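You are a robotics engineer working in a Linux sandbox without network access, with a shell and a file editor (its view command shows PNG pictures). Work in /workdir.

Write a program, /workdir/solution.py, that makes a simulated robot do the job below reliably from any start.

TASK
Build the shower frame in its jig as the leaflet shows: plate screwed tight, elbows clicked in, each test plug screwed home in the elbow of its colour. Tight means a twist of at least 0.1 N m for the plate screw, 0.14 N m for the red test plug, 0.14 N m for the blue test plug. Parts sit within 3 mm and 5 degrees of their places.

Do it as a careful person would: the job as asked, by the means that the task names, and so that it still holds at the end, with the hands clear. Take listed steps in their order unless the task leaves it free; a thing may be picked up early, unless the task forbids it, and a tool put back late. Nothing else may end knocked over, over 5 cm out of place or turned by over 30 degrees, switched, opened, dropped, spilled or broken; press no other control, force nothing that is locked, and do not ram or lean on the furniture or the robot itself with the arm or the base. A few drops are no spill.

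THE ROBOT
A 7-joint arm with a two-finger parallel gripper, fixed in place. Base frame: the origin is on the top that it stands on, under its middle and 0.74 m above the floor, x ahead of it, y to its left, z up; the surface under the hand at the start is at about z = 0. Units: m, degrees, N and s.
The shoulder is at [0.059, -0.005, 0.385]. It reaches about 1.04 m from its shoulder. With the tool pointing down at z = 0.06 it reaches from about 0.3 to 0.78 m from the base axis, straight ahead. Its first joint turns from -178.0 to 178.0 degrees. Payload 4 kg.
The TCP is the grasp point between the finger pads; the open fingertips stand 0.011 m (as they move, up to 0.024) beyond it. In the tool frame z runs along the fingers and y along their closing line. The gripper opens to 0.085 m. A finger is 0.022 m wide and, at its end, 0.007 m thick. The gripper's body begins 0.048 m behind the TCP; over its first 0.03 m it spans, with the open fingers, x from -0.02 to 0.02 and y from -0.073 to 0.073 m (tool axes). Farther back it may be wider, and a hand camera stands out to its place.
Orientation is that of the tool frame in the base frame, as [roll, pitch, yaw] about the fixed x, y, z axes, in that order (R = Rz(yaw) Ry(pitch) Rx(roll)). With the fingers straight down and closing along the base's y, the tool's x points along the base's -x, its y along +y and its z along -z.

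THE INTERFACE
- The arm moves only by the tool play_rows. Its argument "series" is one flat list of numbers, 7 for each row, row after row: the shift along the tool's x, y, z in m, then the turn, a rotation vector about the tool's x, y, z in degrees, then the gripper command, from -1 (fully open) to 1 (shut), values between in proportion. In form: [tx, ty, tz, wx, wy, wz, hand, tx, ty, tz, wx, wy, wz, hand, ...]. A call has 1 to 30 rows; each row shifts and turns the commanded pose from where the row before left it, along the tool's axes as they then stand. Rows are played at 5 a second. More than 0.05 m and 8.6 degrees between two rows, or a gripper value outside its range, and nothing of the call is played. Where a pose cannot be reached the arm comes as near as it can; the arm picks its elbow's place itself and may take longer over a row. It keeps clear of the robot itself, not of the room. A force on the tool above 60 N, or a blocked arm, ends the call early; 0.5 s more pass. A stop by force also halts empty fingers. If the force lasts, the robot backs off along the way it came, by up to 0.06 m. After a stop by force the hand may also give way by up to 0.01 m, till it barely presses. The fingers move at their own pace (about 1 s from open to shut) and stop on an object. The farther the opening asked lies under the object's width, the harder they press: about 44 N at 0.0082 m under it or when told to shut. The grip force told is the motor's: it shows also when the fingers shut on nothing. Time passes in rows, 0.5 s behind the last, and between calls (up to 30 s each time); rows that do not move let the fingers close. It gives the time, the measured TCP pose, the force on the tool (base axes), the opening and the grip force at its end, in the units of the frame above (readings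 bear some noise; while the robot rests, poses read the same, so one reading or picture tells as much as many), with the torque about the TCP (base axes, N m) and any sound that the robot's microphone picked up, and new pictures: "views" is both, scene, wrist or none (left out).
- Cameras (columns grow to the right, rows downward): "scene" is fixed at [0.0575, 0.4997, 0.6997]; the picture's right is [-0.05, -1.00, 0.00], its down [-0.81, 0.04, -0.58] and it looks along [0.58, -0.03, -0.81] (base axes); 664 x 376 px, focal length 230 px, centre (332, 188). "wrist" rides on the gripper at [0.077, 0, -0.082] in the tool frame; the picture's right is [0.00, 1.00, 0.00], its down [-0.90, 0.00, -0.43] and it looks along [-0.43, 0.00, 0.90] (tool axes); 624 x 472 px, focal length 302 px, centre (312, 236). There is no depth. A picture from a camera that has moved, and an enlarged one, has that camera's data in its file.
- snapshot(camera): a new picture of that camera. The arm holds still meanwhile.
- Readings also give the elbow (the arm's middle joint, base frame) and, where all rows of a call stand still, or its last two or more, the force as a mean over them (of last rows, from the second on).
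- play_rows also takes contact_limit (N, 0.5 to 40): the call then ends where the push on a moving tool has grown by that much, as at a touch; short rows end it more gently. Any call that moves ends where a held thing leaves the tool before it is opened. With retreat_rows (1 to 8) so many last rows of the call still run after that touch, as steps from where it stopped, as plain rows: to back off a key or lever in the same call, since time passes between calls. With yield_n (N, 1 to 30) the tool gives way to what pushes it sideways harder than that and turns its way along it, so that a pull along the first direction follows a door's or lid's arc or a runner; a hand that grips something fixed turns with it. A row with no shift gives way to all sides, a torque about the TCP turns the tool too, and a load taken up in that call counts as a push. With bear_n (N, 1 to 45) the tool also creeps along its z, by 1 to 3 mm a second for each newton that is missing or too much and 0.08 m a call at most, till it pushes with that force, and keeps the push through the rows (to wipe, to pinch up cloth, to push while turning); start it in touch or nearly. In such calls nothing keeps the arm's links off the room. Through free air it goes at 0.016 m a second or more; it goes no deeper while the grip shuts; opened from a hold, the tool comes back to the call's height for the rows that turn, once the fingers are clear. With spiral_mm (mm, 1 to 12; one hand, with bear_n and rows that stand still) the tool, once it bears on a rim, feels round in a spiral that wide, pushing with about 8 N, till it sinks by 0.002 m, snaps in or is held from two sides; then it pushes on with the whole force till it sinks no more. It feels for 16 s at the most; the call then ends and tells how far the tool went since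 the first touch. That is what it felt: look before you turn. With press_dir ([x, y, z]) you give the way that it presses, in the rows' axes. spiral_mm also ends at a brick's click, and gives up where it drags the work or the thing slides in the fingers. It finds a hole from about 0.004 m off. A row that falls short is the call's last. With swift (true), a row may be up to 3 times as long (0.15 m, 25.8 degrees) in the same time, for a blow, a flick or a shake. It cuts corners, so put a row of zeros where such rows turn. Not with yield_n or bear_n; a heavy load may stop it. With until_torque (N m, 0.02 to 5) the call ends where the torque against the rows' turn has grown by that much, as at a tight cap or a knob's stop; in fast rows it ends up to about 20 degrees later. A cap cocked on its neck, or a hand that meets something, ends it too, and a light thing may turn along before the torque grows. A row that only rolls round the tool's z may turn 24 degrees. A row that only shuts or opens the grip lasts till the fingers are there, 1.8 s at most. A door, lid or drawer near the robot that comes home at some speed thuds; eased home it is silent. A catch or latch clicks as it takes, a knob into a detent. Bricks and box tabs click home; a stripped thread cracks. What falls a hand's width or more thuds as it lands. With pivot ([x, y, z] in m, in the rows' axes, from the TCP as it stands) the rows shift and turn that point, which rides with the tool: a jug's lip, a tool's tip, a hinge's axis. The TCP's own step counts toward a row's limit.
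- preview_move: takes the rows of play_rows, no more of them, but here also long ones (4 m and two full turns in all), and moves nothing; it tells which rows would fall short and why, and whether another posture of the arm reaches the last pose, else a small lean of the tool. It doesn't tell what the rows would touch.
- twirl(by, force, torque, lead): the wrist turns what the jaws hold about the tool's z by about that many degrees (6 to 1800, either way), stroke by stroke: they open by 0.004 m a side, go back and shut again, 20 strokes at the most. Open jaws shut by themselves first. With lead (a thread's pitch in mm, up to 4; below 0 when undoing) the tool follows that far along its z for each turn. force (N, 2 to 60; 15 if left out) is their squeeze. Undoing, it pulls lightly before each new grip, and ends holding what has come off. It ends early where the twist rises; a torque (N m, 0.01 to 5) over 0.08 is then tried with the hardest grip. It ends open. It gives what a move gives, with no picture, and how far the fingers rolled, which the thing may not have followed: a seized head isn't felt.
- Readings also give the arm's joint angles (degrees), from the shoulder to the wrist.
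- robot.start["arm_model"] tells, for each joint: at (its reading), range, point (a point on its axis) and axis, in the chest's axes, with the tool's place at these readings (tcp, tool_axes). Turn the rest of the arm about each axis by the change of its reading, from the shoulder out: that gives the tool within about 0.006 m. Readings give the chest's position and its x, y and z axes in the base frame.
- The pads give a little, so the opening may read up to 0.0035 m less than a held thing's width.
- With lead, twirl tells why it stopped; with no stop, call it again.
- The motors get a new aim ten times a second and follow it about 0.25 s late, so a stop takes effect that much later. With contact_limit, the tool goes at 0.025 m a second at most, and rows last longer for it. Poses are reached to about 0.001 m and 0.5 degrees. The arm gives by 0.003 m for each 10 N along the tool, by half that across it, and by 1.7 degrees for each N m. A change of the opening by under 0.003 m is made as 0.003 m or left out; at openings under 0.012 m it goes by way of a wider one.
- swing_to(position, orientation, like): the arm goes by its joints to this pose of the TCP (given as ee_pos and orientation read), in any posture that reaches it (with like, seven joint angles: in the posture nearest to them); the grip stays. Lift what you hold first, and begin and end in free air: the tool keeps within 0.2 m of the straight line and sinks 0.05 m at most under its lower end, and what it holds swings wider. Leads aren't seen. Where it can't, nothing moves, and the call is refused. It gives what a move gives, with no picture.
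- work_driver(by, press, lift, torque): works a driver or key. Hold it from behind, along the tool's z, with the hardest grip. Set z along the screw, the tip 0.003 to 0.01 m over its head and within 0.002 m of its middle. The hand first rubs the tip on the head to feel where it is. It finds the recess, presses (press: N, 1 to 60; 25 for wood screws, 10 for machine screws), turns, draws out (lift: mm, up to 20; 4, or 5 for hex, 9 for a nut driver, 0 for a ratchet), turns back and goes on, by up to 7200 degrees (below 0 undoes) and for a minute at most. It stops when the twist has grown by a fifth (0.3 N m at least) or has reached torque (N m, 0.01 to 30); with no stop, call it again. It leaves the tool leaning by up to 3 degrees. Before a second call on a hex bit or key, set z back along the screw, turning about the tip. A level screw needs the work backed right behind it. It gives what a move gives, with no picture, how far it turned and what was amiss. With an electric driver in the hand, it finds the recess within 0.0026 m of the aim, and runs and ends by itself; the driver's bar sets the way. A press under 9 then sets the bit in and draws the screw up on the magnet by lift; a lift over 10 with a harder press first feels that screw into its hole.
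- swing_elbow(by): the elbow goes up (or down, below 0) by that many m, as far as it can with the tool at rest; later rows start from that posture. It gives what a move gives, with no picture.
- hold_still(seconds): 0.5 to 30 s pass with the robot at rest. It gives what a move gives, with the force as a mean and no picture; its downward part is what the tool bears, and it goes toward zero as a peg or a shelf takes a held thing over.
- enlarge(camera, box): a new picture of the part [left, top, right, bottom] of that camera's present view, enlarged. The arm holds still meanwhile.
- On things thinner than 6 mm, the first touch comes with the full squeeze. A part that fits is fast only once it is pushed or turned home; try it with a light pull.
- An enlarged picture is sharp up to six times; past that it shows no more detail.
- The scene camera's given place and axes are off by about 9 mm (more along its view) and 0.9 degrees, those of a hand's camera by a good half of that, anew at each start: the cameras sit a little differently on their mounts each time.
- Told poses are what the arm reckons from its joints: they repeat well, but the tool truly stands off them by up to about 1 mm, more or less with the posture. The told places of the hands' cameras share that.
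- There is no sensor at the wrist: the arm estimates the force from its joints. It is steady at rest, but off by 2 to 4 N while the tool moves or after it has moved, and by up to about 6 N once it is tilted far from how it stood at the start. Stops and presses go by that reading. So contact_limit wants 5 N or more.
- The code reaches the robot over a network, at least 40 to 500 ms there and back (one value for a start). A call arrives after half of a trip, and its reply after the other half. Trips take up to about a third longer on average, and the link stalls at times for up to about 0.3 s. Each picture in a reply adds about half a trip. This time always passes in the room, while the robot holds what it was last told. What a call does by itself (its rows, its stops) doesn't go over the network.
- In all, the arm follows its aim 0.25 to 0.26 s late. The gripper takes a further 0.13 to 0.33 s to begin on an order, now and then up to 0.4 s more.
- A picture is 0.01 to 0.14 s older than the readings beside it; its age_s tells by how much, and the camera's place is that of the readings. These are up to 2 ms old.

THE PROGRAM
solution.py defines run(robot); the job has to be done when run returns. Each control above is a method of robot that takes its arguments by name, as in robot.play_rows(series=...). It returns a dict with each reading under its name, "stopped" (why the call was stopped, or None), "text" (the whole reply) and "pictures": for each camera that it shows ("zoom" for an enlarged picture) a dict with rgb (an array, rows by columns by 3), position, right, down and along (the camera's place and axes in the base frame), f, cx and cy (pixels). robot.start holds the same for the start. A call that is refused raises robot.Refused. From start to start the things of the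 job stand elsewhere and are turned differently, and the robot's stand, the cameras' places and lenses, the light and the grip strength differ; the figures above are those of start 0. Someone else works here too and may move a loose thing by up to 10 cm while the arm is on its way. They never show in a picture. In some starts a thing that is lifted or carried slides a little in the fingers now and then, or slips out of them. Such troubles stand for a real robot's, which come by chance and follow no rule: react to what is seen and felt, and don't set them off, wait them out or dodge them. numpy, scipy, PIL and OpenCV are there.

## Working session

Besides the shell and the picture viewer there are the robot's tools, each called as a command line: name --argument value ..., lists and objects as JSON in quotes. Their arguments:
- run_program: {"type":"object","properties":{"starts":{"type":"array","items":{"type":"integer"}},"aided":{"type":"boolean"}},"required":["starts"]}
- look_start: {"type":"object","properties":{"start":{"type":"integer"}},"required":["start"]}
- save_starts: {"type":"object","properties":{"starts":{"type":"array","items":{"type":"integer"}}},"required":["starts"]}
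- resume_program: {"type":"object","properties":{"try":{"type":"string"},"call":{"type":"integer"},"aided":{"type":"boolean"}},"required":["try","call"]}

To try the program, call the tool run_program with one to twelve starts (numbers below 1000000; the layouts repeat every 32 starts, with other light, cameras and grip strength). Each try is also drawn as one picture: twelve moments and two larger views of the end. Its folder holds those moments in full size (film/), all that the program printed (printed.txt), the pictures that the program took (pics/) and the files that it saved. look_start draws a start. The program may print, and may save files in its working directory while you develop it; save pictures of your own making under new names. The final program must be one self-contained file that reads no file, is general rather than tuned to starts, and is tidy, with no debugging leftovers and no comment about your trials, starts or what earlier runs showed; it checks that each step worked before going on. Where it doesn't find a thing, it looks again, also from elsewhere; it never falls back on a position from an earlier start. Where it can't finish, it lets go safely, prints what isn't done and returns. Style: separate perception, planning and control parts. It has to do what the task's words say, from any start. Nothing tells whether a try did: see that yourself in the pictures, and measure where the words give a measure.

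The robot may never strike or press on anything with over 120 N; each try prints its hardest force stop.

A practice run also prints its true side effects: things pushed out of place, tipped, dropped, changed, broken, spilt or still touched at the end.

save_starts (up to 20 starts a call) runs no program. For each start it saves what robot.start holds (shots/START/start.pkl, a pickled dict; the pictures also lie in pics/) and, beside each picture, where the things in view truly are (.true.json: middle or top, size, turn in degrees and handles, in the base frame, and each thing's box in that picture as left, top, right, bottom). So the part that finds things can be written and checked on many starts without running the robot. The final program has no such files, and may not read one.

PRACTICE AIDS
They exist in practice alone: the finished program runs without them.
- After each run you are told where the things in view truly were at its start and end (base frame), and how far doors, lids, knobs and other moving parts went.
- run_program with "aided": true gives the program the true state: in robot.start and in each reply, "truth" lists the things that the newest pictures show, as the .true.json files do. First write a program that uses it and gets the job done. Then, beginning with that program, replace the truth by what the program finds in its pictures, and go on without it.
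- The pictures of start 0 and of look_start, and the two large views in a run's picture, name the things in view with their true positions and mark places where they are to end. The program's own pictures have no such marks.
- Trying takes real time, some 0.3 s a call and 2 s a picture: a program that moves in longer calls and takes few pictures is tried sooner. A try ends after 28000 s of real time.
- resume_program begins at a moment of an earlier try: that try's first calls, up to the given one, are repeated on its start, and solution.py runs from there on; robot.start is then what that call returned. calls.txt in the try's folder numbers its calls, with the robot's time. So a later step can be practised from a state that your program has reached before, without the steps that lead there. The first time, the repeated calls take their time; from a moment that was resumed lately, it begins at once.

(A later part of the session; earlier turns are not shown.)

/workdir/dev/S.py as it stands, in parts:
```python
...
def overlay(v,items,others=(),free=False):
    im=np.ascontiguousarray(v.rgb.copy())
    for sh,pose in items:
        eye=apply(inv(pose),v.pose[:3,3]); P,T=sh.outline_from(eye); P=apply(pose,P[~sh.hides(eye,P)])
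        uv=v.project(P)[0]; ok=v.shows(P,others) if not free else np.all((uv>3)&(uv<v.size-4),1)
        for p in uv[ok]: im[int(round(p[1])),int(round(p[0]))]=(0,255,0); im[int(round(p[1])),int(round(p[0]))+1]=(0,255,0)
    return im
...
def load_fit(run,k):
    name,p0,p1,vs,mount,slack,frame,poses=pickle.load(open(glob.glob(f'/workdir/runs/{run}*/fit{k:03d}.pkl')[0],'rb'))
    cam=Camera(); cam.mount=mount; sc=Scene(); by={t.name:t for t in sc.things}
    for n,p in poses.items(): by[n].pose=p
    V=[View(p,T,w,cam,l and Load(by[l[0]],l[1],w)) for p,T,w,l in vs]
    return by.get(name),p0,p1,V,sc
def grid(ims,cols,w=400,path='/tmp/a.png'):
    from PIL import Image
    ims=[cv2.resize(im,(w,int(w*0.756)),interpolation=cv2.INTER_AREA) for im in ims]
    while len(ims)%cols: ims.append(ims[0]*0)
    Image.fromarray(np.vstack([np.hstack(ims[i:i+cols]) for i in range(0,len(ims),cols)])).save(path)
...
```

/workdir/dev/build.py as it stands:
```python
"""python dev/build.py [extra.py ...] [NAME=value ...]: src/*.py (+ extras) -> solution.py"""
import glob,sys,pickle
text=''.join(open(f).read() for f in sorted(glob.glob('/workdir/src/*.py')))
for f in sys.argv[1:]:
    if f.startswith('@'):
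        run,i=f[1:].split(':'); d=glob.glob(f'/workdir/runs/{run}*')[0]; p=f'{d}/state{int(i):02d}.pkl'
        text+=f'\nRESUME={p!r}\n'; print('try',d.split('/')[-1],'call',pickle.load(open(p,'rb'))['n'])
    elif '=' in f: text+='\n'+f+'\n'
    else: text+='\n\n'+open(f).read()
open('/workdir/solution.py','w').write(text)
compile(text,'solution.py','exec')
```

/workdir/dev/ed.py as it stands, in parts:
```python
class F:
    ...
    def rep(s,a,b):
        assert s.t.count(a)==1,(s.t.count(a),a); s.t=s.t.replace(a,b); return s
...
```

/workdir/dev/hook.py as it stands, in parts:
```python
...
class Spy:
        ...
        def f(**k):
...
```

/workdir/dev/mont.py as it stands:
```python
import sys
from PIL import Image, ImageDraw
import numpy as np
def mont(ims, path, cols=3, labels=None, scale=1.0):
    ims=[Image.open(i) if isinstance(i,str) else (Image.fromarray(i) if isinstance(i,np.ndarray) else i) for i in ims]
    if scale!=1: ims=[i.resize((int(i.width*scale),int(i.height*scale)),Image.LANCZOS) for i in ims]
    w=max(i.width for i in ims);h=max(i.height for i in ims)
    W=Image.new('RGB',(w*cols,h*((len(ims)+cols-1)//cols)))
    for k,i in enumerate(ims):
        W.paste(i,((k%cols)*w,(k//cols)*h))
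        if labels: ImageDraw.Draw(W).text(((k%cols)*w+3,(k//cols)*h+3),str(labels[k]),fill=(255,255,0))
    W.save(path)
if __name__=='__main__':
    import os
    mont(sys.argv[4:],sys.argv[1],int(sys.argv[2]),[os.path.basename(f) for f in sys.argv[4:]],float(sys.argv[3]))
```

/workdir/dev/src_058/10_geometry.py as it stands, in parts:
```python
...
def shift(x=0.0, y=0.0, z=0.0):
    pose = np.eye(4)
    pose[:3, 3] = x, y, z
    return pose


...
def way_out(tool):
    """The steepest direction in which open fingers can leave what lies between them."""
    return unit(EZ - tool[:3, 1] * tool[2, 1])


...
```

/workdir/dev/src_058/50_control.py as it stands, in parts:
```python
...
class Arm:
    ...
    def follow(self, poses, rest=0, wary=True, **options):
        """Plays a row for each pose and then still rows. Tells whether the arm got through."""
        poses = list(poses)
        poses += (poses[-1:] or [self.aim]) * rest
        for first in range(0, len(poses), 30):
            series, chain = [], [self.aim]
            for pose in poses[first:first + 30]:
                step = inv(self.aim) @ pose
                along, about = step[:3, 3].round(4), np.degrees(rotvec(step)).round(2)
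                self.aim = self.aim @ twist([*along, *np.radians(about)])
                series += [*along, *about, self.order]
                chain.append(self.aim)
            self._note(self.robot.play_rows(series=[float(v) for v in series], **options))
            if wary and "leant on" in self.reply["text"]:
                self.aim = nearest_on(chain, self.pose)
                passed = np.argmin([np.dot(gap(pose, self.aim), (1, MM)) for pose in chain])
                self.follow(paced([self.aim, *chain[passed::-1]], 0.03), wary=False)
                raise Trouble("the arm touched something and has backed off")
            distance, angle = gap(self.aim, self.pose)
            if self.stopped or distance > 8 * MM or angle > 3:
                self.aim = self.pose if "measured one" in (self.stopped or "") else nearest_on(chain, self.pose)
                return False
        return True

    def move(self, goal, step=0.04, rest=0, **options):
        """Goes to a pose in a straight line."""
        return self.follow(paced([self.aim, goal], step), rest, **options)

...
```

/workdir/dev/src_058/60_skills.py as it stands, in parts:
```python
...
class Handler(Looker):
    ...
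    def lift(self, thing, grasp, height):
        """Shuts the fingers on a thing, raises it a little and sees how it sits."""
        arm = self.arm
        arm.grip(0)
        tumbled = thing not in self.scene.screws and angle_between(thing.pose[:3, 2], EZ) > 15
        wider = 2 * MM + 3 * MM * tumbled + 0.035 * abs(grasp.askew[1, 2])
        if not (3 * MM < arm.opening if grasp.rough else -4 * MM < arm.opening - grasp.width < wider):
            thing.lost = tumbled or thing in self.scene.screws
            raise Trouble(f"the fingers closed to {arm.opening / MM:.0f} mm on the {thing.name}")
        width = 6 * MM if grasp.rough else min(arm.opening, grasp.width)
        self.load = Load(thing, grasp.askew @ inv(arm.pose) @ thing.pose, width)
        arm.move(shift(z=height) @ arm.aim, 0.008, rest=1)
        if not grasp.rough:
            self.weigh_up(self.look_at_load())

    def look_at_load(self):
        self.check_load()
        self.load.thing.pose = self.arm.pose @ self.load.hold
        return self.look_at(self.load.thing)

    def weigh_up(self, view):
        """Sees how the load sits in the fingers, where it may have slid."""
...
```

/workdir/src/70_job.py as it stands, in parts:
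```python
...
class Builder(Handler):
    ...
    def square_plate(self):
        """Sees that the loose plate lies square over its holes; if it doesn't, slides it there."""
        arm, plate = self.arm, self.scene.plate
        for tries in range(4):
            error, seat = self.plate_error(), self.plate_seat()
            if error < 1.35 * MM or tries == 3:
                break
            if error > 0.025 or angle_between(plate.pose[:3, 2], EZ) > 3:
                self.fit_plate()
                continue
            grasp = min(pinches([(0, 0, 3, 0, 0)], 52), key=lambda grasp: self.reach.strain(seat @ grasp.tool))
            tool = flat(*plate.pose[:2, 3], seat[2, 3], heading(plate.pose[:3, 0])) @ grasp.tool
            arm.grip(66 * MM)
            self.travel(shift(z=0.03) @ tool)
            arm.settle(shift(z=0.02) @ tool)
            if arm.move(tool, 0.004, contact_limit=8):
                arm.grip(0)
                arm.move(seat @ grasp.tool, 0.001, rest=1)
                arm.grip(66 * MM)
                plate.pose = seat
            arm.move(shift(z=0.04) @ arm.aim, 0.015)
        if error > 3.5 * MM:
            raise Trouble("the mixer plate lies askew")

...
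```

run_program --starts '[214,215,216,227,228,229,230,231,232,233,234,235]'

```text
start 214: the program ran to its end; ended at 2231 s after 1051 calls; force stops 0; side effects: none; picture: runs/059_start214/film.png
truly, at the start (base frame, m): housed stud middle [0.255, 0.508, 0.032], turned -1.0 degrees; housed stud middle [0.26, -0.167, 0.032], turned 7.0 degrees; drilled noggin middle [0.409, 0.371, 0.016], turned 9.0 degrees; clip noggin middle [0.247, 0.281, 0.029], turned 0.0 degrees; mixer plate middle [0.493, 0.132, 0.01], turned -89.0 degrees; plate screw middle [0.449, 0.001, 0.004], turned -53.0 degrees; red elbow tail middle [0.458, -0.362, 0.02], turned -180.0 degrees; red test plug middle [0.633, -0.233, 0.019], turned 53.0 degrees; plate screw middle [0.54, -0.198, 0.004], turned 17.0 degrees; blue elbow tail middle [0.281, -0.272, 0.02], turned -69.0 degrees; blue test plug middle [0.421, -0.198, 0.019], turned -16.0 degrees; leaflet middle [0.634, 0.065, 0.133], turned -90.0 degrees
truly, at the end (base frame, m): housed stud middle [0.296, 0.201, 0.047], turned 0.0 degrees; housed stud middle [0.295, -0.069, 0.047], turned 0.0 degrees; drilled noggin middle [0.356, 0.066, 0.062], turned 90.0 degrees; clip noggin middle [0.236, 0.065, 0.075], turned 90.0 degrees; mixer plate middle [0.357, 0.066, 0.088], turned -90.0 degrees; plate screw middle [0.355, 0.041, 0.075], turned -35.0 degrees; red elbow tail middle [0.276, 0.141, 0.101], turned -90.0 degrees; red test plug middle [0.357, 0.141, 0.129], turned 120.0 degrees; plate screw middle [0.356, 0.091, 0.075], turned -91.0 degrees; blue elbow tail middle [0.275, -0.009, 0.101], turned -90.0 degrees; blue test plug middle [0.356, -0.009, 0.129], turned -90.0 degrees; leaflet middle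 [0.634, 0.065, 0.133], turned -90.0 degrees
second plate screw in its insert: the second plate screw has left the fingers
second plate screw in its insert: found no way to take the second plate screw
second plate screw in its insert: the second plate screw has left the fingers
BUILT

start 215: the program ran to its end; ended at 1757 s after 912 calls; force stops 0; side effects: none; picture: runs/059_start215/film.png
truly, at the start (base frame, m): housed stud middle [0.328, 0.612, 0.032], turned -109.0 degrees; housed stud middle [0.257, -0.125, 0.032], turned -1.0 degrees; drilled noggin middle [0.338, 0.444, 0.016], turned 1.0 degrees; clip noggin middle [0.294, 0.341, 0.029], turned 11.0 degrees; mixer plate middle [0.48, 0.152, 0.01], turned -89.0 degrees; red elbow tail middle [0.183, -0.269, 0.02], turned 96.0 degrees; red test plug middle [0.427, -0.083, 0.019], turned -160.0 degrees; blue elbow tail middle [0.305, -0.193, 0.02], turned -83.0 degrees; blue test plug middle [0.525, -0.18, 0.019], turned 81.0 degrees
truly, at the end (base frame, m): housed stud middle [0.295, 0.249, 0.047], turned 180.0 degrees; housed stud middle [0.295, -0.021, 0.047], turned 0.0 degrees; drilled noggin middle [0.355, 0.114, 0.062], turned 90.0 degrees; clip noggin middle [0.235, 0.114, 0.075], turned 90.0 degrees; mixer plate middle [0.355, 0.113, 0.088], turned -90.0 degrees; plate screw middle [0.355, 0.139, 0.075], turned 26.0 degrees; red elbow tail middle [0.274, 0.188, 0.101], turned -91.0 degrees; red test plug middle [0.355, 0.188, 0.129], turned -121.0 degrees; plate screw middle [0.355, 0.089, 0.075], turned 21.0 degrees; blue elbow tail middle [0.274, 0.039, 0.101], turned -91.0 degrees; blue test plug middle [0.355, 0.038, 0.129], turned 121.0 degrees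; leaflet middle [0.634, 0.115, 0.133], turned -90.0 degrees
first plate screw in its insert: can't make out the first plate screw in the fingers
first plate screw in its insert: can't make out the first plate screw in the fingers
BUILT

start 216: the program ran to its end; ended at 1857 s after 943 calls; force stops 0; side effects: none; picture: runs/059_start216/film.png
truly, at the start (base frame, m): housed stud middle [0.117, 0.359, 0.032], turned 94.0 degrees; housed stud middle [0.179, -0.271, 0.032], turned 3.0 degrees; drilled noggin middle [0.345, 0.309, 0.016], turned -7.0 degrees; clip noggin middle [0.269, 0.183, 0.029], turned -4.0 degrees; mixer plate middle [0.463, 0.006, 0.01], turned -86.0 degrees; plate screw middle [0.512, -0.222, 0.004], turned 47.0 degrees; red elbow tail middle [0.239, -0.417, 0.02], turned -93.0 degrees; red test plug middle [0.443, -0.28, 0.019], turned -61.0 degrees; plate screw middle [0.508, -0.261, 0.004], turned 159.0 degrees; blue elbow tail middle [0.287, -0.332, 0.02], turned -90.0 degrees; blue test plug middle [0.48, -0.346, 0.019], turned 44.0 degrees; leaflet middle [0.635, -0.005, 0.133], turned -90.0 degrees
truly, at the end (base frame, m): housed stud middle [0.296, 0.101, 0.047], turned 0.0 degrees; housed stud middle [0.295, -0.169, 0.047], turned 0.0 degrees; drilled noggin middle [0.356, -0.034, 0.062], turned -90.0 degrees; clip noggin middle [0.236, -0.034, 0.075], turned -90.0 degrees; mixer plate middle [0.355, -0.034, 0.088], turned -91.0 degrees; plate screw middle [0.355, -0.059, 0.075], turned -51.0 degrees; red elbow tail middle [0.275, 0.041, 0.101], turned -90.0 degrees; red test plug middle [0.356, 0.041, 0.129], turned -60.0 degrees; plate screw middle [0.356, -0.009, 0.075], turned -51.0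 degrees; blue elbow tail middle [0.273, -0.109, 0.101], turned -90.0 degrees; blue test plug middle [0.354, -0.109, 0.129], turned -1.0 degrees; leaflet middle [0.635, -0.005, 0.133], turned -90.0 degrees
BUILT

start 227: the program ran to its end; ended at 1695 s after 892 calls; force stops 0; side effects: none; picture: runs/059_start227/film.png
truly, at the start (base frame, m): housed stud middle [0.239, 0.642, 0.032], turned -88.0 degrees; housed stud middle [0.314, -0.043, 0.032], turned -1.0 degrees; drilled noggin middle [0.32, 0.485, 0.016], turned 0.0 degrees; clip noggin middle [0.312, 0.409, 0.029], turned -5.0 degrees; mixer plate middle [0.478, 0.207, 0.01], turned -88.0 degrees; red elbow tail middle [0.251, -0.21, 0.02], turned -91.0 degrees; red test plug middle [0.569, -0.005, 0.019], turned 119.0 degrees; plate screw middle [0.454, -0.042, 0.004], turned 110.0 degrees; blue elbow tail middle [0.31, -0.125, 0.02], turned -87.0 degrees; blue test plug middle [0.482, -0.178, 0.019], turned 174.0 degrees; orange screwdriver middle [0.346, -0.329, 0.015], turned -19.0 degrees
truly, at the end (base frame, m): housed stud middle [0.295, 0.301, 0.047], turned -180.0 degrees; housed stud middle [0.295, 0.031, 0.047], turned 0.0 degrees; drilled noggin middle [0.355, 0.166, 0.062], turned 90.0 degrees; clip noggin middle [0.235, 0.166, 0.075], turned -90.0 degrees; mixer plate middle [0.355, 0.166, 0.088], turned -90.0 degrees; plate screw middle [0.355, 0.191, 0.075], turned 37.0 degrees; red elbow tail middle [0.274, 0.241, 0.101], turned -90.0 degrees; red test plug middle [0.355, 0.241, 0.129], turned 151.0 degrees; plate screw middle [0.355, 0.141, 0.075], turned 68.0 degrees; blue elbow tail middle [0.274, 0.091, 0.101], turned -90.0 degrees; blue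 test plug middle [0.355, 0.091, 0.129], turned 179.0 degrees; leaflet middle [0.628, 0.255, 0.133], turned -90.0 degrees
BUILT

start 228: the program ran to its end; ended at 1835 s after 929 calls; force stops 0; side effects: none; picture: runs/059_start228/film.png
truly, at the start (base frame, m): housed stud middle [0.399, 0.658, 0.032], turned -158.0 degrees; housed stud middle [0.351, -0.085, 0.032], turned 1.0 degrees; drilled noggin middle [0.326, 0.534, 0.016], turned -7.0 degrees; clip noggin middle [0.272, 0.404, 0.029], turned -9.0 degrees; mixer plate middle [0.466, 0.215, 0.01], turned -88.0 degrees; plate screw middle [0.513, 0.081, 0.004], turned -117.0 degrees; red elbow tail middle [0.237, -0.203, 0.02], turned -91.0 degrees; red test plug middle [0.47, -0.175, 0.019], turned 33.0 degrees; blue elbow tail middle [0.269, -0.145, 0.02], turned -90.0 degrees; blue test plug middle [0.554, -0.167, 0.019], turned -8.0 degrees; leaflet middle [0.634, 0.165, 0.133], turned -90.0 degrees
truly, at the end (base frame, m): housed stud middle [0.296, 0.3, 0.047], turned -180.0 degrees; housed stud middle [0.295, 0.03, 0.047], turned 0.0 degrees; drilled noggin middle [0.356, 0.166, 0.062], turned 90.0 degrees; clip noggin middle [0.236, 0.165, 0.075], turned 90.0 degrees; mixer plate middle [0.356, 0.167, 0.088], turned -90.0 degrees; plate screw middle [0.355, 0.141, 0.075], turned 65.0 degrees; red elbow tail middle [0.275, 0.241, 0.101], turned -89.0 degrees; red test plug middle [0.356, 0.242, 0.129], turned 1.0 degrees; plate screw middle [0.356, 0.191, 0.075], turned 35.0 degrees; blue elbow tail middle [0.274, 0.09, 0.101], turned -89.0 degrees; blue test plug middle [0.355, 0.092, 0.129], turned -60.0 degrees; leaflet middle [0.634, 0.165, 0.133],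 turned -90.0 degrees
blue elbow clicked in: the blue elbow has left the fingers
BUILT

start 229: the program ran to its end; ended at 1998 s after 1024 calls; force stops 0; side effects: none; picture: runs/059_start229/film.png
truly, at the start (base frame, m): housed stud middle [0.229, 0.558, 0.032], turned -3.0 degrees; housed stud middle [0.279, -0.06, 0.032], turned 8.0 degrees; drilled noggin middle [0.32, 0.489, 0.016], turned 0.0 degrees; clip noggin middle [0.333, 0.419, 0.029], turned -2.0 degrees; mixer plate middle [0.458, 0.26, 0.01], turned -91.0 degrees; red elbow tail middle [0.24, -0.224, 0.02], turned -93.0 degrees; red test plug middle [0.512, -0.036, 0.019], turned -117.0 degrees; plate screw middle [0.468, 0.108, 0.004], turned 69.0 degrees; blue elbow tail middle [0.238, -0.153, 0.02], turned -97.0 degrees; blue test plug middle [0.46, -0.174, 0.019], turned -132.0 degrees; leaflet middle [0.623, 0.242, 0.133], turned -91.0 degrees
truly, at the end (base frame, m): housed stud middle [0.296, 0.3, 0.047], turned 0.0 degrees; housed stud middle [0.295, 0.03, 0.047], turned 0.0 degrees; drilled noggin middle [0.356, 0.165, 0.062], turned 90.0 degrees; clip noggin middle [0.236, 0.165, 0.075], turned 90.0 degrees; mixer plate middle [0.355, 0.165, 0.088], turned -90.0 degrees; plate screw middle [0.356, 0.19, 0.075], turned -86.0 degrees; red elbow tail middle [0.275, 0.24, 0.101], turned -90.0 degrees; red test plug middle [0.356, 0.24, 0.129], turned -180.0 degrees; plate screw middle [0.355, 0.14, 0.075], turned -54.0 degrees; blue elbow tail middle [0.274, 0.09, 0.101], turned -90.0 degrees; blue test plug middle [0.355, 0.09, 0.129], turned -180.0 degrees; leaflet middle [0.623, 0.242, 0.133], turned -91.0 degrees
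blue elbow clicked in: the blue elbow has left the fingers
blue elbow clicked in: the blue elbow has left the fingers
BUILT

start 230: the program ran to its end; ended at 1658 s after 881 calls; force stops 0; side effects: none; picture: runs/059_start230/film.png
truly, at the start (base frame, m): housed stud middle [0.394, 0.715, 0.032], turned -165.0 degrees; housed stud middle [0.294, 0.045, 0.032], turned 9.0 degrees; drilled noggin middle [0.237, 0.588, 0.016], turned -2.0 degrees; clip noggin middle [0.298, 0.502, 0.029], turned 4.0 degrees; mixer plate middle [0.465, 0.316, 0.01], turned -97.0 degrees; plate screw middle [0.488, 0.067, 0.004], turned -137.0 degrees; red elbow tail middle [0.278, -0.116, 0.02], turned -85.0 degrees; red test plug middle [0.507, -0.017, 0.019], turned 117.0 degrees; plate screw middle [0.436, -0.008, 0.004], turned -107.0 degrees; blue elbow tail middle [0.258, -0.036, 0.02], turned -86.0 degrees; blue test plug middle [0.531, -0.124, 0.019], turned 49.0 degrees; leaflet middle [0.63, 0.309, 0.133], turned -89.0 degrees
truly, at the end (base frame, m): housed stud middle [0.296, 0.401, 0.047], turned -180.0 degrees; housed stud middle [0.296, 0.131, 0.047], turned 0.0 degrees; drilled noggin middle [0.356, 0.266, 0.062], turned 90.0 degrees; clip noggin middle [0.236, 0.265, 0.075], turned 90.0 degrees; mixer plate middle [0.357, 0.266, 0.088], turned -91.0 degrees; plate screw middle [0.356, 0.241, 0.075], turned 47.0 degrees; red elbow tail middle [0.277, 0.341, 0.101], turned -90.0 degrees; red test plug middle [0.358, 0.341, 0.129], turned 150.0 degrees; plate screw middle [0.356, 0.291, 0.075], turned 33.0 degrees; blue elbow tail middle [0.275, 0.191, 0.101], turned -89.0 degrees; blue test plug middle [0.356, 0.191, 0.129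], turned -2.0 degrees; leaflet middle [0.63, 0.309, 0.133], turned -89.0 degrees
BUILT

start 231: the program ran to its end; ended at 1863 s after 978 calls; force stops 0; side effects: none; picture: runs/059_start231/film.png
truly, at the start (base frame, m): housed stud middle [0.324, 0.635, 0.032], turned 166.0 degrees; housed stud middle [0.269, -0.065, 0.032], turned 2.0 degrees; drilled noggin middle [0.419, 0.497, 0.016], turned 0.0 degrees; clip noggin middle [0.257, 0.393, 0.029], turned -178.0 degrees; mixer plate middle [0.488, 0.269, 0.01], turned -89.0 degrees; plate screw middle [0.506, -0.235, 0.004], turned -133.0 degrees; red elbow tail middle [0.21, -0.199, 0.02], turned -89.0 degrees; red test plug middle [0.486, -0.137, 0.019], turned -127.0 degrees; plate screw middle [0.417, -0.04, 0.004], turned -42.0 degrees; blue elbow tail middle [0.274, -0.126, 0.02], turned -90.0 degrees; blue test plug middle [0.489, -0.073, 0.019], turned 99.0 degrees; leaflet middle [0.634, 0.165, 0.133], turned -90.0 degrees
truly, at the end (base frame, m): housed stud middle [0.296, 0.301, 0.047], turned -180.0 degrees; housed stud middle [0.295, 0.031, 0.047], turned 0.0 degrees; drilled noggin middle [0.355, 0.166, 0.062], turned 90.0 degrees; clip noggin middle [0.235, 0.165, 0.075], turned -90.0 degrees; mixer plate middle [0.355, 0.165, 0.088], turned -91.0 degrees; plate screw middle [0.355, 0.191, 0.075], turned 21.0 degrees; red elbow tail middle [0.274, 0.24, 0.101], turned -90.0 degrees; red test plug middle [0.355, 0.24, 0.129], turned 179.0 degrees; plate screw middle [0.355, 0.141, 0.075], turned 23.0 degrees; blue elbow tail middle [0.273, 0.091, 0.101], turned -90.0 degrees; blue test plug middle [0.354, 0.09, 0.129], turned 121.0 degrees; leaflet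 middle [0.634, 0.165, 0.133], turned -90.0 degrees
BUILT

start 232: the program ran to its end; ended at 1894 s after 892 calls; force stops 0; side effects: none; picture: runs/059_start232/film.png
truly, at the start (base frame, m): housed stud middle [0.251, 0.676, 0.032], turned 154.0 degrees; housed stud middle [0.356, -0.07, 0.032], turned -8.0 degrees; drilled noggin middle [0.348, 0.516, 0.016], turned -3.0 degrees; clip noggin middle [0.321, 0.407, 0.029], turned -5.0 degrees; mixer plate middle [0.487, 0.21, 0.01], turned -85.0 degrees; plate screw middle [0.453, 0.03, 0.004], turned -8.0 degrees; red elbow tail middle [0.167, -0.221, 0.02], turned -89.0 degrees; red test plug middle [0.463, -0.18, 0.019], turned 136.0 degrees; plate screw middle [0.543, -0.098, 0.004], turned -116.0 degrees; blue elbow tail middle [0.237, -0.154, 0.02], turned -89.0 degrees; blue test plug middle [0.396, -0.153, 0.019], turned 71.0 degrees; leaflet middle [0.634, 0.165, 0.133], turned -90.0 degrees
truly, at the end (base frame, m): housed stud middle [0.296, 0.3, 0.047], turned 0.0 degrees; housed stud middle [0.295, 0.03, 0.047], turned 0.0 degrees; drilled noggin middle [0.355, 0.166, 0.062], turned 90.0 degrees; clip noggin middle [0.235, 0.165, 0.075], turned -90.0 degrees; mixer plate middle [0.355, 0.164, 0.088], turned -91.0 degrees; plate screw middle [0.355, 0.191, 0.075], turned 38.0 degrees; red elbow tail middle [0.275, 0.24, 0.101], turned -90.0 degrees; red test plug middle [0.356, 0.239, 0.129], turned 150.0 degrees; plate screw middle [0.355, 0.141, 0.075], turned 64.0 degrees; blue elbow tail middle [0.273, 0.09, 0.101], turned -91.0 degrees; blue test plug middle [0.354, 0.089, 0.129], turned 120.0 degrees; leaflet middle [0.634, 0.165, 0.133], turned -90.0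 degrees
BUILT

start 233: the program ran to its end; ended at 2225 s after 1133 calls; force stops 0; side effects: none; picture: runs/059_start233/film.png
truly, at the start (base frame, m): housed stud middle [0.309, 0.768, 0.032], turned 14.0 degrees; housed stud middle [0.31, 0.039, 0.032], turned -7.0 degrees; drilled noggin middle [0.262, 0.58, 0.016], turned 2.0 degrees; clip noggin middle [0.23, 0.488, 0.029], turned -5.0 degrees; mixer plate middle [0.46, 0.352, 0.01], turned -84.0 degrees; plate screw middle [0.452, 0.082, 0.004], turned -44.0 degrees; red elbow tail middle [0.428, -0.194, 0.02], turned -1.0 degrees; red test plug middle [0.535, -0.154, 0.019], turned -150.0 degrees; plate screw middle [0.46, -0.051, 0.004], turned -43.0 degrees; blue elbow tail middle [0.286, -0.078, 0.02], turned -116.0 degrees; blue test plug middle [0.551, -0.04, 0.019], turned -99.0 degrees; leaflet middle [0.621, 0.277, 0.133], turned -88.0 degrees; orange screwdriver middle [0.284, -0.205, 0.015], turned -7.0 degrees
truly, at the end (base frame, m): housed stud middle [0.296, 0.401, 0.047], turned 0.0 degrees; housed stud middle [0.295, 0.13, 0.047], turned 0.0 degrees; drilled noggin middle [0.356, 0.266, 0.062], turned 90.0 degrees; clip noggin middle [0.236, 0.266, 0.075], turned 90.0 degrees; mixer plate middle [0.356, 0.266, 0.088], turned -90.0 degrees; plate screw middle [0.355, 0.241, 0.075], turned 87.0 degrees; red elbow tail middle [0.275, 0.341, 0.101], turned -90.0 degrees; red test plug middle [0.356, 0.341, 0.129], turned 180.0 degrees; plate screw middle [0.356, 0.291, 0.075], turned -126.0 degrees; blue elbow tail middle [0.274, 0.191, 0.101], turned -90.0 degrees; blue test plug middle [0.355, 0.191, 0.129], turned -179.0 degrees; leaflet middle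 [0.621, 0.277, 0.133], turned -88.0 degrees
first plate screw in its insert: the first plate screw has left the fingers
first plate screw in its insert: the first plate screw has left the fingers
first plate screw in its insert: the first plate screw has left the fingers
BUILT

start 234: the program ran to its end; ended at 2370 s after 1072 calls; force stops 0; side effects: none; picture: runs/059_start234/film.png
truly, at the start (base frame, m): housed stud middle [0.092, 0.612, 0.032], turned 11.0 degrees; housed stud middle [0.26, -0.081, 0.032], turned 2.0 degrees; drilled noggin middle [0.388, 0.489, 0.016], turned 4.0 degrees; clip noggin middle [0.258, 0.401, 0.029], turned 179.0 degrees; mixer plate middle [0.454, 0.236, 0.01], turned -87.0 degrees; plate screw middle [0.406, -0.024, 0.004], turned 28.0 degrees; red elbow tail middle [0.203, -0.216, 0.02], turned -97.0 degrees; red test plug middle [0.585, -0.189, 0.019], turned -97.0 degrees; plate screw middle [0.489, -0.038, 0.004], turned 68.0 degrees; blue elbow tail middle [0.27, -0.145, 0.02], turned -88.0 degrees; blue test plug middle [0.52, -0.276, 0.019], turned 61.0 degrees; leaflet middle [0.616, 0.195, 0.133], turned -91.0 degrees
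truly, at the end (base frame, m): housed stud middle [0.296, 0.301, 0.047], turned 0.0 degrees; housed stud middle [0.295, 0.031, 0.047], turned 0.0 degrees; drilled noggin middle [0.355, 0.166, 0.062], turned 90.0 degrees; clip noggin middle [0.236, 0.166, 0.075], turned -90.0 degrees; mixer plate middle [0.355, 0.166, 0.088], turned -90.0 degrees; plate screw middle [0.355, 0.141, 0.075], turned -14.0 degrees; red elbow tail middle [0.274, 0.241, 0.101], turned -90.0 degrees; red test plug middle [0.355, 0.241, 0.129], turned -30.0 degrees; plate screw middle [0.355, 0.191, 0.075], turned -65.0 degrees; blue elbow tail middle [0.273, 0.091, 0.101], turned -90.0 degrees; blue test plug middle [0.354, 0.091, 0.129], turned 120.0 degrees; leaflet middle [0.619, 0.195, 0.133], turned -91.0 degrees
mixer plate on the drilled noggin: the mixer plate has left the fingers
second plate screw in its insert: the second plate screw has left the fingers
second plate screw in its insert: found no way to take the second plate screw
BUILT

start 235: the program ran to its end; ended at 1844 s after 894 calls; force stops 0; side effects: none; picture: runs/059_start235/film.png
truly, at the start (base frame, m): housed stud middle [0.374, 0.642, 0.032], turned -135.0 degrees; housed stud middle [0.304, -0.069, 0.032], turned -9.0 degrees; drilled noggin middle [0.354, 0.503, 0.016], turned 1.0 degrees; clip noggin middle [0.337, 0.42, 0.029], turned -1.0 degrees; mixer plate middle [0.49, 0.264, 0.01], turned -93.0 degrees; red elbow tail middle [0.248, -0.214, 0.02], turned -82.0 degrees; red test plug middle [0.465, -0.048, 0.019], turned 5.0 degrees; blue elbow tail middle [0.269, -0.145, 0.02], turned -90.0 degrees; blue test plug middle [0.509, -0.166, 0.019], turned 93.0 degrees
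truly, at the end (base frame, m): housed stud middle [0.296, 0.301, 0.047], turned -180.0 degrees; housed stud middle [0.296, 0.031, 0.047], turned 0.0 degrees; drilled noggin middle [0.357, 0.166, 0.062], turned 90.0 degrees; clip noggin middle [0.236, 0.165, 0.075], turned 90.0 degrees; mixer plate middle [0.357, 0.166, 0.088], turned -90.0 degrees; plate screw middle [0.357, 0.191, 0.075], turned 33.0 degrees; red elbow tail middle [0.275, 0.24, 0.101], turned -90.0 degrees; red test plug middle [0.356, 0.241, 0.129], turned -3.0 degrees; plate screw middle [0.356, 0.141, 0.075], turned -1.0 degrees; blue elbow tail middle [0.276, 0.09, 0.101], turned -90.0 degrees; blue test plug middle [0.357, 0.091, 0.129], turned 120.0 degrees; leaflet middle [0.637, 0.224, 0.133], turned -90.0 degrees
BUILT
```

```bash
cd /workdir && python dev/build.py && tail -8 solution.py && for r in runs/059_start*; do echo "${r: -3}: $(grep -E '^ PLATE|^=== (6|7|10|11) ' $r/log.txt | awk '/PLATE/{printf "%s ",$2} /===/{printf "|%s: ",$2}') leant:$(grep -c 'leant' $r/log.txt)"; done
```

```text
def run(robot):
    builder = Builder(robot)
    steps = builder.steps()
    while steps and builder.attempt(*steps[0]):
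        steps.pop(0)
    builder.attempt("hand clear", builder.withdraw)
    print("not done: " + "; ".join(name for name, _ in steps) if steps else "the shower frame is built")
214: |6: 1.47 1.46 0.68 |7: 0.69 |10: 0.50 1.42 |11:  leant:0
215: |6: 0.64 |7: 0.91 |10: 2.31 0.68 0.58 |11:  leant:0
216: |6: 0.55 |7: 0.60 |10: 2.37 0.89 0.57 |11:  leant:0
227: |6: 0.93 |7: 0.94 |10: 1.48 0.08 0.35 |11:  leant:0
228: |6: 0.92 |7: 0.77 |10: 1.05 0.50 |11:  leant:0
229: |6: 1.28 |7: 1.56 0.53 |10: 0.51 0.41 |11:  leant:0
230: |6: 0.54 |7: 0.49 |10: 1.28 1.15 |11:  leant:0
231: |6: 1.47 0.30 |7: 0.52 |10: 0.70 0.74 |11:  leant:0
232: |6: 0.73 |7: 1.84 0.53 |10: 1.20 1.12 |11:  leant:0
233: |6: 0.70 |7: 0.57 |10: 2.69 0.26 2.28 2.30 1.27 0.55 |11:  leant:0
234: |6: 0.71 |7: 0.86 0.86 |10: 0.68 0.85 |11:  leant:0
235: |6: 0.80 |7: 0.51 |10: 1.00 0.65 |11:  leant:0
```

```bash
cd /workdir && c(){ sed 's/ *\]/]/g; s/\[ */[/g; s/  */ /g; s/plate screw/scr/g; s/ T\[[^]]*\]//; s/ q\[[^]]*\]//; s/ ez[0-9.]*//; s/play_rows/rows/; s/contact_limit/cl/; s/{.like[^}]*}//; s/ in its insert//' | cut -c1-175; }; for s in 214 233 234 228 229; do echo "-- $s"; grep -B2 "has left the fingers" runs/059_start$s/log.txt | grep -v "^--" | c; done; echo -- 215; grep -B1 "make out" runs/059_start215/log.txt | c; grep leant runs/059_start*/log.txt | c
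```

```text
-- 214
 #366 rows 8 t785.9 [463.7, 391.9, 189.2] [-179.8, -50.0, 25.8] F[-2.9, -1.5, -0.4] w10.4 g55
 #367 swing_to 0  t789.1 [533.1, 283.3, 125.8] [-170.2, -25.1, -3.6] F[-1.1, -1.1, 0.4] w0.0 g44 heard: thud stopped: the held thing left the tool; the commanded pose is now t
!!! second scr: the second scr has left the fingers
 #444 rows 5 t981.2 [499.8, 322.7, 113.1] [179.2, -6.8, 15.9] F[-0.6, 0.1, 1.2] w11.3 g55
 #445 swing_to 0  t984.4 [516.3, 329.3, 110.5] [179.4, -7.2, 34.3] F[0.4, -0.9, 0.2] w0.0 g44 heard: thud stopped: the held thing left the tool; the commanded pose is now the 
!!! second scr: the second scr has left the fingers
-- 233
 #222 rows 9 t445.1 [467.4, -40.3, 214.3] [-179.8, -40.7, -42.7] F[0.7, 1.0, -1.1] w10.8 g57
 #223 swing_to 0  t448.8 [499.0, 266.4, 130.8] [-172.4, -14.3, 15.5] F[0.8, 2.5, -1.6] w0.0 g45 heard: thud stopped: the held thing left the tool; the commanded pose is now th
!!! first scr: the first scr has left the fingers
 #271 swing_to 0  t569.7 [319.7, -179.7, 231.6] [171.7, 7.3, 73.4] F[1.5, 2.0, 0.3] w11.3 g58
 #272 swing_to 0  t571.4 [378.6, -211.7, 226.9] [173.1, 7.8, 74.1] F[1.2, 2.3, -0.5] w0.0 g44 heard: thud stopped: the held thing left the tool; the commanded pose is now the 
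!!! first scr: the first scr has left the fingers
 #322 rows 5 t668.4 [306.7, -126.3, 109.6] [-179.9, -0.3, -27.9] F[1.9, 1.7, -0.6] w10.3 g58
 #323 swing_to 0  t673.0 [184.8, -289.2, 108.3] [179.6, -0.3, 9.0] F[1.6, 1.2, 0.4] w0.0 g41 stopped: the held thing left the tool; the commanded pose is now the measured one
!!! first scr: the first scr has left the fingers
-- 234
 fit41 weigh mixer plate s0.63 n483 d[0.1 -0.57 -0.6][-1.2 -0.68 -0.02]
 #164 rows 6 t338.8 [478.2, 237.0, 109.6] [-180.0, 0.0, 92.8] F[-2.1, 0.9, -1.6] w0.0 g59 stopped in row 4: the held thing left the tool; the commanded pose is now the measure
!!! mixer plate on the drilled noggin: the mixer plate has left the fingers
 #398 swing_to 0  t888.2 [357.2, 140.9, 163.5] [179.3, -0.6, -0.1] F[1.1, -1.6, -0.2] w9.9 g72
 #399 rows 6 t890.1 [356.9, 140.2, 125.5] [179.3, -1.0, -0.1] F[-0.3, -1.1, 1.6] w2.0 g66
!!! second scr: the second scr has left the fingers
-- 228
 #637 rows 6 t1198.5 [263.2, -144.8, 154.1] [-179.8, 12.3, 0.1] F[0.9, -3.2, -4.6] w14.7 g46
 #638 swing_to 0  t1200.2 [275.6, -116.8, 153.7] [-179.5, 11.9, 0.1] F[0.5, -1.7, -0.5] w0.0 g37 heard: thud stopped: the held thing left the tool; the commanded pose is now t
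!!! blue elbow clicked in: the blue elbow has left the fingers
-- 229
 fit149 weigh blue elbow s0.70 n242 d[0.12 0.2 -0.21][-0.15 -0.01 0.02]
 #652 rows 6 t1215.9 [234.0, -152.3, 153.7] [179.9, 24.0, -7.4] F[1.7, 1.2, -1.5] w0.0 g33 stopped in row 6: the held thing left the tool; the commanded pose is now the measur
!!! blue elbow clicked in: the blue elbow has left the fingers
 fit156 weigh blue elbow s0.71 n242 d[0.51 0.07 -0.1][0.21 -0.14 0.01]
 #691 rows 6 t1316.2 [230.3, -155.9, 143.9] [-179.7, 24.0, -6.2] F[0.2, -0.3, -1.3] w0.0 g37 stopped in row 5: the held thing left the tool; the commanded pose is now the meas
!!! blue elbow clicked in: the blue elbow has left the fingers
-- 215
 fit56 weigh first scr s0.27 n213 d[0. 0. 0.][0. 0. 0.]
!!! first scr: can't make out the first scr in the fingers
--
 fit64 weigh first scr s0.27 n226 d[0. 0. 0.][0. 0. 0.]
!!! first scr: can't make out the first scr in the fingers
```

```bash
cd /workdir && c(){ sed 's/ *\]/]/g; s/\[ */[/g; s/  */ /g; s/plate screw/scr/g; s/ T\[[^]]*\]//; s/ q\[[^]]*\]//; s/ ez[0-9.]*//; s/play_rows/rows/; s/contact_limit/cl/; s/{.like[^}]*}//; s/ in its insert//' | cut -c1-150; }; awk '/^=== 6/{k=1} /^=== 7/{k=0} k' runs/059_start215/log.txt | grep -E "fit[0-9]+ (weigh|refit) first|!!!|g[3-9][0-9] .*|found" | grep -vE "swing_to" | c | head -34; sed -n '/def load_fit/,/^def /p;/def grid/,/^def /p' dev/S.py
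```

```text
 found (445.8 -296.8 6.7 y-171.70 t75.7) middle [451.66 -295.91 5.13]
 found (477.9 -149.6 6.5 y-112.30 t78.9) middle [480.21 -144.01 5.34]
 fit54 refit first scr s0.51 n297 (445.1 -297.9 5.8 y-172.67 t75.7) d[0.99 1.07 0.59][0.94 -0. -0.24]
 fit55 refit first scr s0.48 n296 (445.5 -298.1 6.4 y-171.83 t75.7) d[-0.62 0.17 -0.21][-0.81 0. 0.21]
 #218 rows 1 t431.0 [434.4, -300.3, 25.3] [179.9, -42.9, 8.2] F[-1.3, -0.9, 5.5] w10.3 g59
 #219 rows 5 t432.6 [433.9, -299.4, 35.1] [-180.0, -42.8, 8.2] F[-1.5, -1.4, -0.4] w10.3 g58
 fit56 weigh first scr s0.27 n213 d[0. 0. 0.][0. 0. 0.]
!!! first scr: can't make out the first scr in the fingers
 #221 rows 6 t437.0 [483.5, -277.7, 48.5] [-179.9, -42.7, -2.1] F[-1.1, -1.2, 2.4] w10.3 g58
 #222 rows 10 {'cl': 7} t439.6 [484.0, -278.0, 25.1] [-179.9, -42.7, -2.1] F[-0.6, -0.4, 3.1] w10.3 g59
 fit62 refit first scr s0.43 n293 (494.6 -278.0 5.7 y177.68 t75.5) d[-0.74 0.33 0.79][-0.24 -0. 0.06]
 fit63 refit first scr s0.50 n305 (495.3 -278.4 6.3 y178.05 t75.5) d[-0.75 0.36 -0.51][-0.35 -0. 0.09]
 #242 rows 1 t479.6 [483.1, -278.9, 24.4] [179.9, -46.6, -1.6] F[-2.1, 0.0, 7.4] w10.8 g59
 #243 rows 5 t481.2 [482.6, -278.3, 34.8] [-180.0, -46.4, -1.6] F[-1.8, -1.1, 0.4] w10.8 g58
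 fit64 weigh first scr s0.27 n226 d[0. 0. 0.][0. 0. 0.]
!!! first scr: can't make out the first scr in the fingers
 #245 rows 5 t485.5 [482.2, -277.8, 112.6] [-180.0, -46.4, -1.6] F[-1.6, -1.1, 1.0] w10.8 g59
 #247 rows 7 t491.1 [527.8, -313.9, 47.8] [-179.8, -46.5, -33.9] F[-0.3, -0.3, 1.8] w10.8 g59
 #248 rows 10 {'cl': 7} t493.8 [528.1, -314.0, 24.7] [-179.8, -46.5, -33.8] F[-1.7, -0.1, 2.9] w10.8 g59
 fit69 refit first scr s0.51 n293 (538.2 -320.3 5.6 y145.68 t75.4) d[-0.38 0.6 0.35][-0.39 -0. 0.1]
 fit70 refit first scr s0.50 n305 (538.8 -320.4 5.7 y146.29 t75.4) d[-0.18 -0.3 -0.49][-0.59 -0. 0.15]
 #268 rows 1 t535.1 [529.3, -314.4, 24.7] [-179.5, -46.8, -32.9] F[-1.8, -0.5, 4.9] w10.8 g59
 #269 rows 5 t536.8 [528.4, -313.7, 34.1] [-179.4, -46.6, -33.0] F[-1.1, -0.1, -1.3] w10.8 g59
 fit71 weigh first scr s0.49 n234 d[-0.64 -0.13 -1.12][-2.21 1.97 -0.02]
 #271 rows 8 t539.7 [528.3, -313.6, 188.2] [-179.3, -46.5, -33.0] F[-1.0, -0.1, 0.1] w10.8 g59
 #274 rows 9 t549.1 [486.4, -16.5, 51.6] [177.5, 30.5, 58.7] F[0.0, 1.3, 2.7] w10.8 g58
 fit72 weigh first scr s0.67 n236 d[0.72 -0.06 -0.36][0.07 0.98 -0.]
 #276 rows 4 t551.0 [487.3, -15.9, 49.8] [177.5, 31.7, 59.0] F[0.0, 0.3, 1.1] w10.8 g59
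 #277 rows 8 {'cl': 6} t553.4 [487.2, -16.0, 41.7] [177.5, 31.6, 59.0] F[0.1, 0.6, 2.5] w10.8 g59 stopped in row 8: the force on the tool changed by a
 fit77 refit first scr s0.64 n219 (479.9 -30.8 22.4 y-89.88 t0.0) d[-0.39 0.85 -0.16][0. 0. 0.]
 fit78 refit first scr s0.68 n224 (480.3 -30.8 22.6 y-89.88 t0.0) d[0.01 0.38 0.22][0. 0. 0.]
 #294 rows 1 t578.5 [480.2, -30.8, 44.3] [180.0, -0.1, 0.1] F[1.1, 0.8, 2.1] w10.8 g58
 #295 rows 5 t580.2 [480.3, -30.8, 58.9] [180.0, -0.1, 0.2] F[0.5, 0.1, -0.4] w10.8 g59
 fit79 weigh first scr s0.74 n202 d[-0.07 -0.19 -0.21][-0.54 -0.99 -0.]
def load_fit(run,k):
    name,p0,p1,vs,mount,slack,frame,poses=pickle.load(open(glob.glob(f'/workdir/runs/{run}*/fit{k:03d}.pkl')[0],'rb'))
    cam=Camera(); cam.mount=mount; sc=Scene(); by={t.name:t for t in sc.things}
    for n,p in poses.items(): by[n].pose=p
    V=[View(p,T,w,cam,l and Load(by[l[0]],l[1],w)) for p,T,w,l in vs]
    return by.get(name),p0,p1,V,sc
def grid(ims,cols,w=400,path='/tmp/a.png'):
def grid(ims,cols,w=400,path='/tmp/a.png'):
    from PIL import Image
    ims=[cv2.resize(im,(w,int(w*0.756)),interpolation=cv2.INTER_AREA) for im in ims]
    while len(ims)%cols: ims.append(ims[0]*0)
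    Image.fromarray(np.vstack([np.hstack(ims[i:i+cols]) for i in range(0,len(ims),cols)])).save(path)
def load_state(run,i):
```

```bash
cd /workdir/dev && cat > t77.py <<'EOF'
from S import *
ims=[]
for k in (55,56,64,71):
    t,p0,p1,V,sc=load_fit('059_start215',k); ims+= [overlay(V[0],[(t.shape,p1)],free=True)]
grid(ims,2,560)
EOF
OMP_NUM_THREADS=1 python t77.py; sed -n '/^def fit(/,/^def [a-z_]*(.*$/p' ../src/30_perception.py
```

```text
def fit(shape, pose, views, slack, others=(), frame=None, free=False, effort=9000):
    """Moves a shape till its edges lie on those in the views.

    slack tells how far it may be off: three shifts and three turns (degrees) in the frame, which is the
    shape's own unless given. The support is the share of the edge points in sight that found an edge.
    """
    frame = pose if frame is None else frame
    slack = np.r_[slack[:3], np.radians(slack[3:])]
    arms = apply(inv(frame) @ pose, np.vstack([shape.points, *[rod[0] for rod in shape.rods]]))
    levers = np.r_[1, 1, 1, [np.delete(np.abs(arms), i, 1).max() for i in range(3)]]
    loose, total, window = slack > 0, np.zeros(6), slack.copy()
    for _ in range(6):
        place = frame @ twist(total)
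        span = np.linalg.norm(window * levers)
        edges = gather_edges(shape, place @ inv(frame) @ pose, views, place, span + 1 * MM, others, free)
        if not edges:
            return Fit(pose, 0.0, 0)
        motion, offsets, strengths, pixel = edges
        fine = np.hypot(0.7 * pixel, 0.15 * MM)
        blur = max(np.median(fine), (window * levers).max() / 12)
        while np.prod(2 * grid_steps(window * levers, blur) + 1) > effort:
            blur *= 1.1
        change = search_grid(motion, offsets, strengths, window, levers, blur)
        for width in np.geomspace(blur, blur / 3, 6):
            width = np.maximum(fine, width)
            pull = strengths * np.exp(-0.5 * ((offsets - (motion @ change)[:, None]) / width[:, None]) ** 2)
            nearest = np.take_along_axis(offsets, pull.argmax(1)[:, None], 1)[:, 0]
            weights, prior = pull.max(1) / width ** 2 / 4, 1 / slack[loose] ** 2
            normal = motion[:, loose].T @ (motion[:, loose] * weights[:, None]) + np.diag(prior)
            change[loose] = np.linalg.solve(normal, motion[:, loose].T @ (weights * nearest) - prior * total[loose])
        total += change
        if blur <= np.median(fine) and np.abs(change * levers).max() < np.median(fine):
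            break
        window = np.minimum(window, (2.5 * blur if blur > np.median(fine) else 0) / levers)
    return Fit(frame @ twist(total) @ inv(frame) @ pose, float(pull.max(1).mean()), len(pixel))
```

View /tmp/a.png

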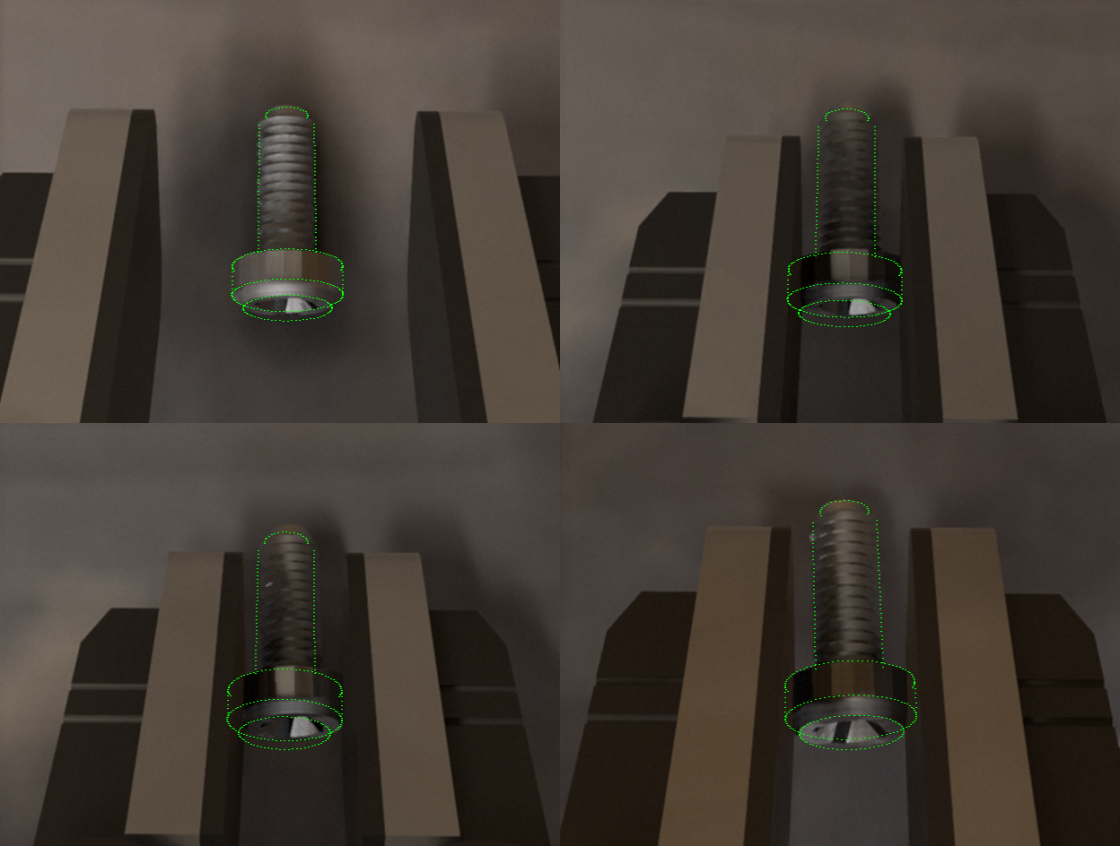

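```bash
cd /workdir/dev; grep -n "weigh_up" ../src/*.py; sed -n '/^def way_out/,/^$/p' ../src/*.py; cat > _e.py <<'EOF'
from ed import F
with F('src/60_skills.py') as f:
    f.rep('''        if not grasp.rough:
            self.weigh_up(self.look_at_load())
''','''        if grasp.rough:
            return
        view = self.look_at_load()
        try:
            self.weigh_up(view)
        except Trouble:  # low down, the hand's own shadow may hide the edges
            arm.move(shift(*0.06 * way_out(arm.aim)) @ arm.aim, 0.012, rest=1)
            self.weigh_up(self.look_at_load())
''')
EOF
python _e.py; cd ..; python dev/build.py dev/hook.py STOP=7
```

```text
../src/60_skills.py:357:            self.weigh_up(self.look_at_load())
../src/60_skills.py:364:    def weigh_up(self, view):
../src/60_skills.py:397:        self.weigh_up(views[-1])
def way_out(tool):
    """The steepest direction in which open fingers can leave what lies between them."""
    return unit(EZ - tool[:3, 1] * tool[2, 1])
```

run_program --starts '[215]'

```text
start 215: the program ran to its end; ended at 499 s after 257 calls; force stops 0; side effects: none; picture: runs/060_start215/film.png
truly, at the start (base frame, m): housed stud middle [0.328, 0.612, 0.032], turned -109.0 degrees; housed stud middle [0.257, -0.125, 0.032], turned -1.0 degrees; drilled noggin middle [0.338, 0.444, 0.016], turned 1.0 degrees; clip noggin middle [0.294, 0.341, 0.029], turned 11.0 degrees; mixer plate middle [0.48, 0.152, 0.01], turned -89.0 degrees; red elbow tail middle [0.183, -0.269, 0.02], turned 96.0 degrees; red test plug middle [0.427, -0.083, 0.019], turned -160.0 degrees; blue elbow tail middle [0.305, -0.193, 0.02], turned -83.0 degrees; blue test plug middle [0.525, -0.18, 0.019], turned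 81.0 degrees
truly, at the end (base frame, m): housed stud middle [0.296, 0.251, 0.047], turned 180.0 degrees; housed stud middle [0.296, -0.019, 0.047], turned 0.0 degrees; drilled noggin middle [0.355, 0.116, 0.062], turned 90.0 degrees; clip noggin middle [0.236, 0.116, 0.075], turned 90.0 degrees; mixer plate middle [0.355, 0.116, 0.088], turned -90.0 degrees; plate screw middle [0.355, 0.141, 0.081], turned -93.0 degrees; red elbow tail middle [0.183, -0.269, 0.02], turned 96.0 degrees; red test plug middle [0.427, -0.083, 0.019], turned -160.0 degrees; blue elbow tail middle [0.305, -0.193, 0.02], turned -83.0 degrees; blue test plug middle [0.525, -0.18, 0.019], turned 81.0 degrees; leaflet middle [0.634, 0.115, 0.133], turned -90.0 degrees
```

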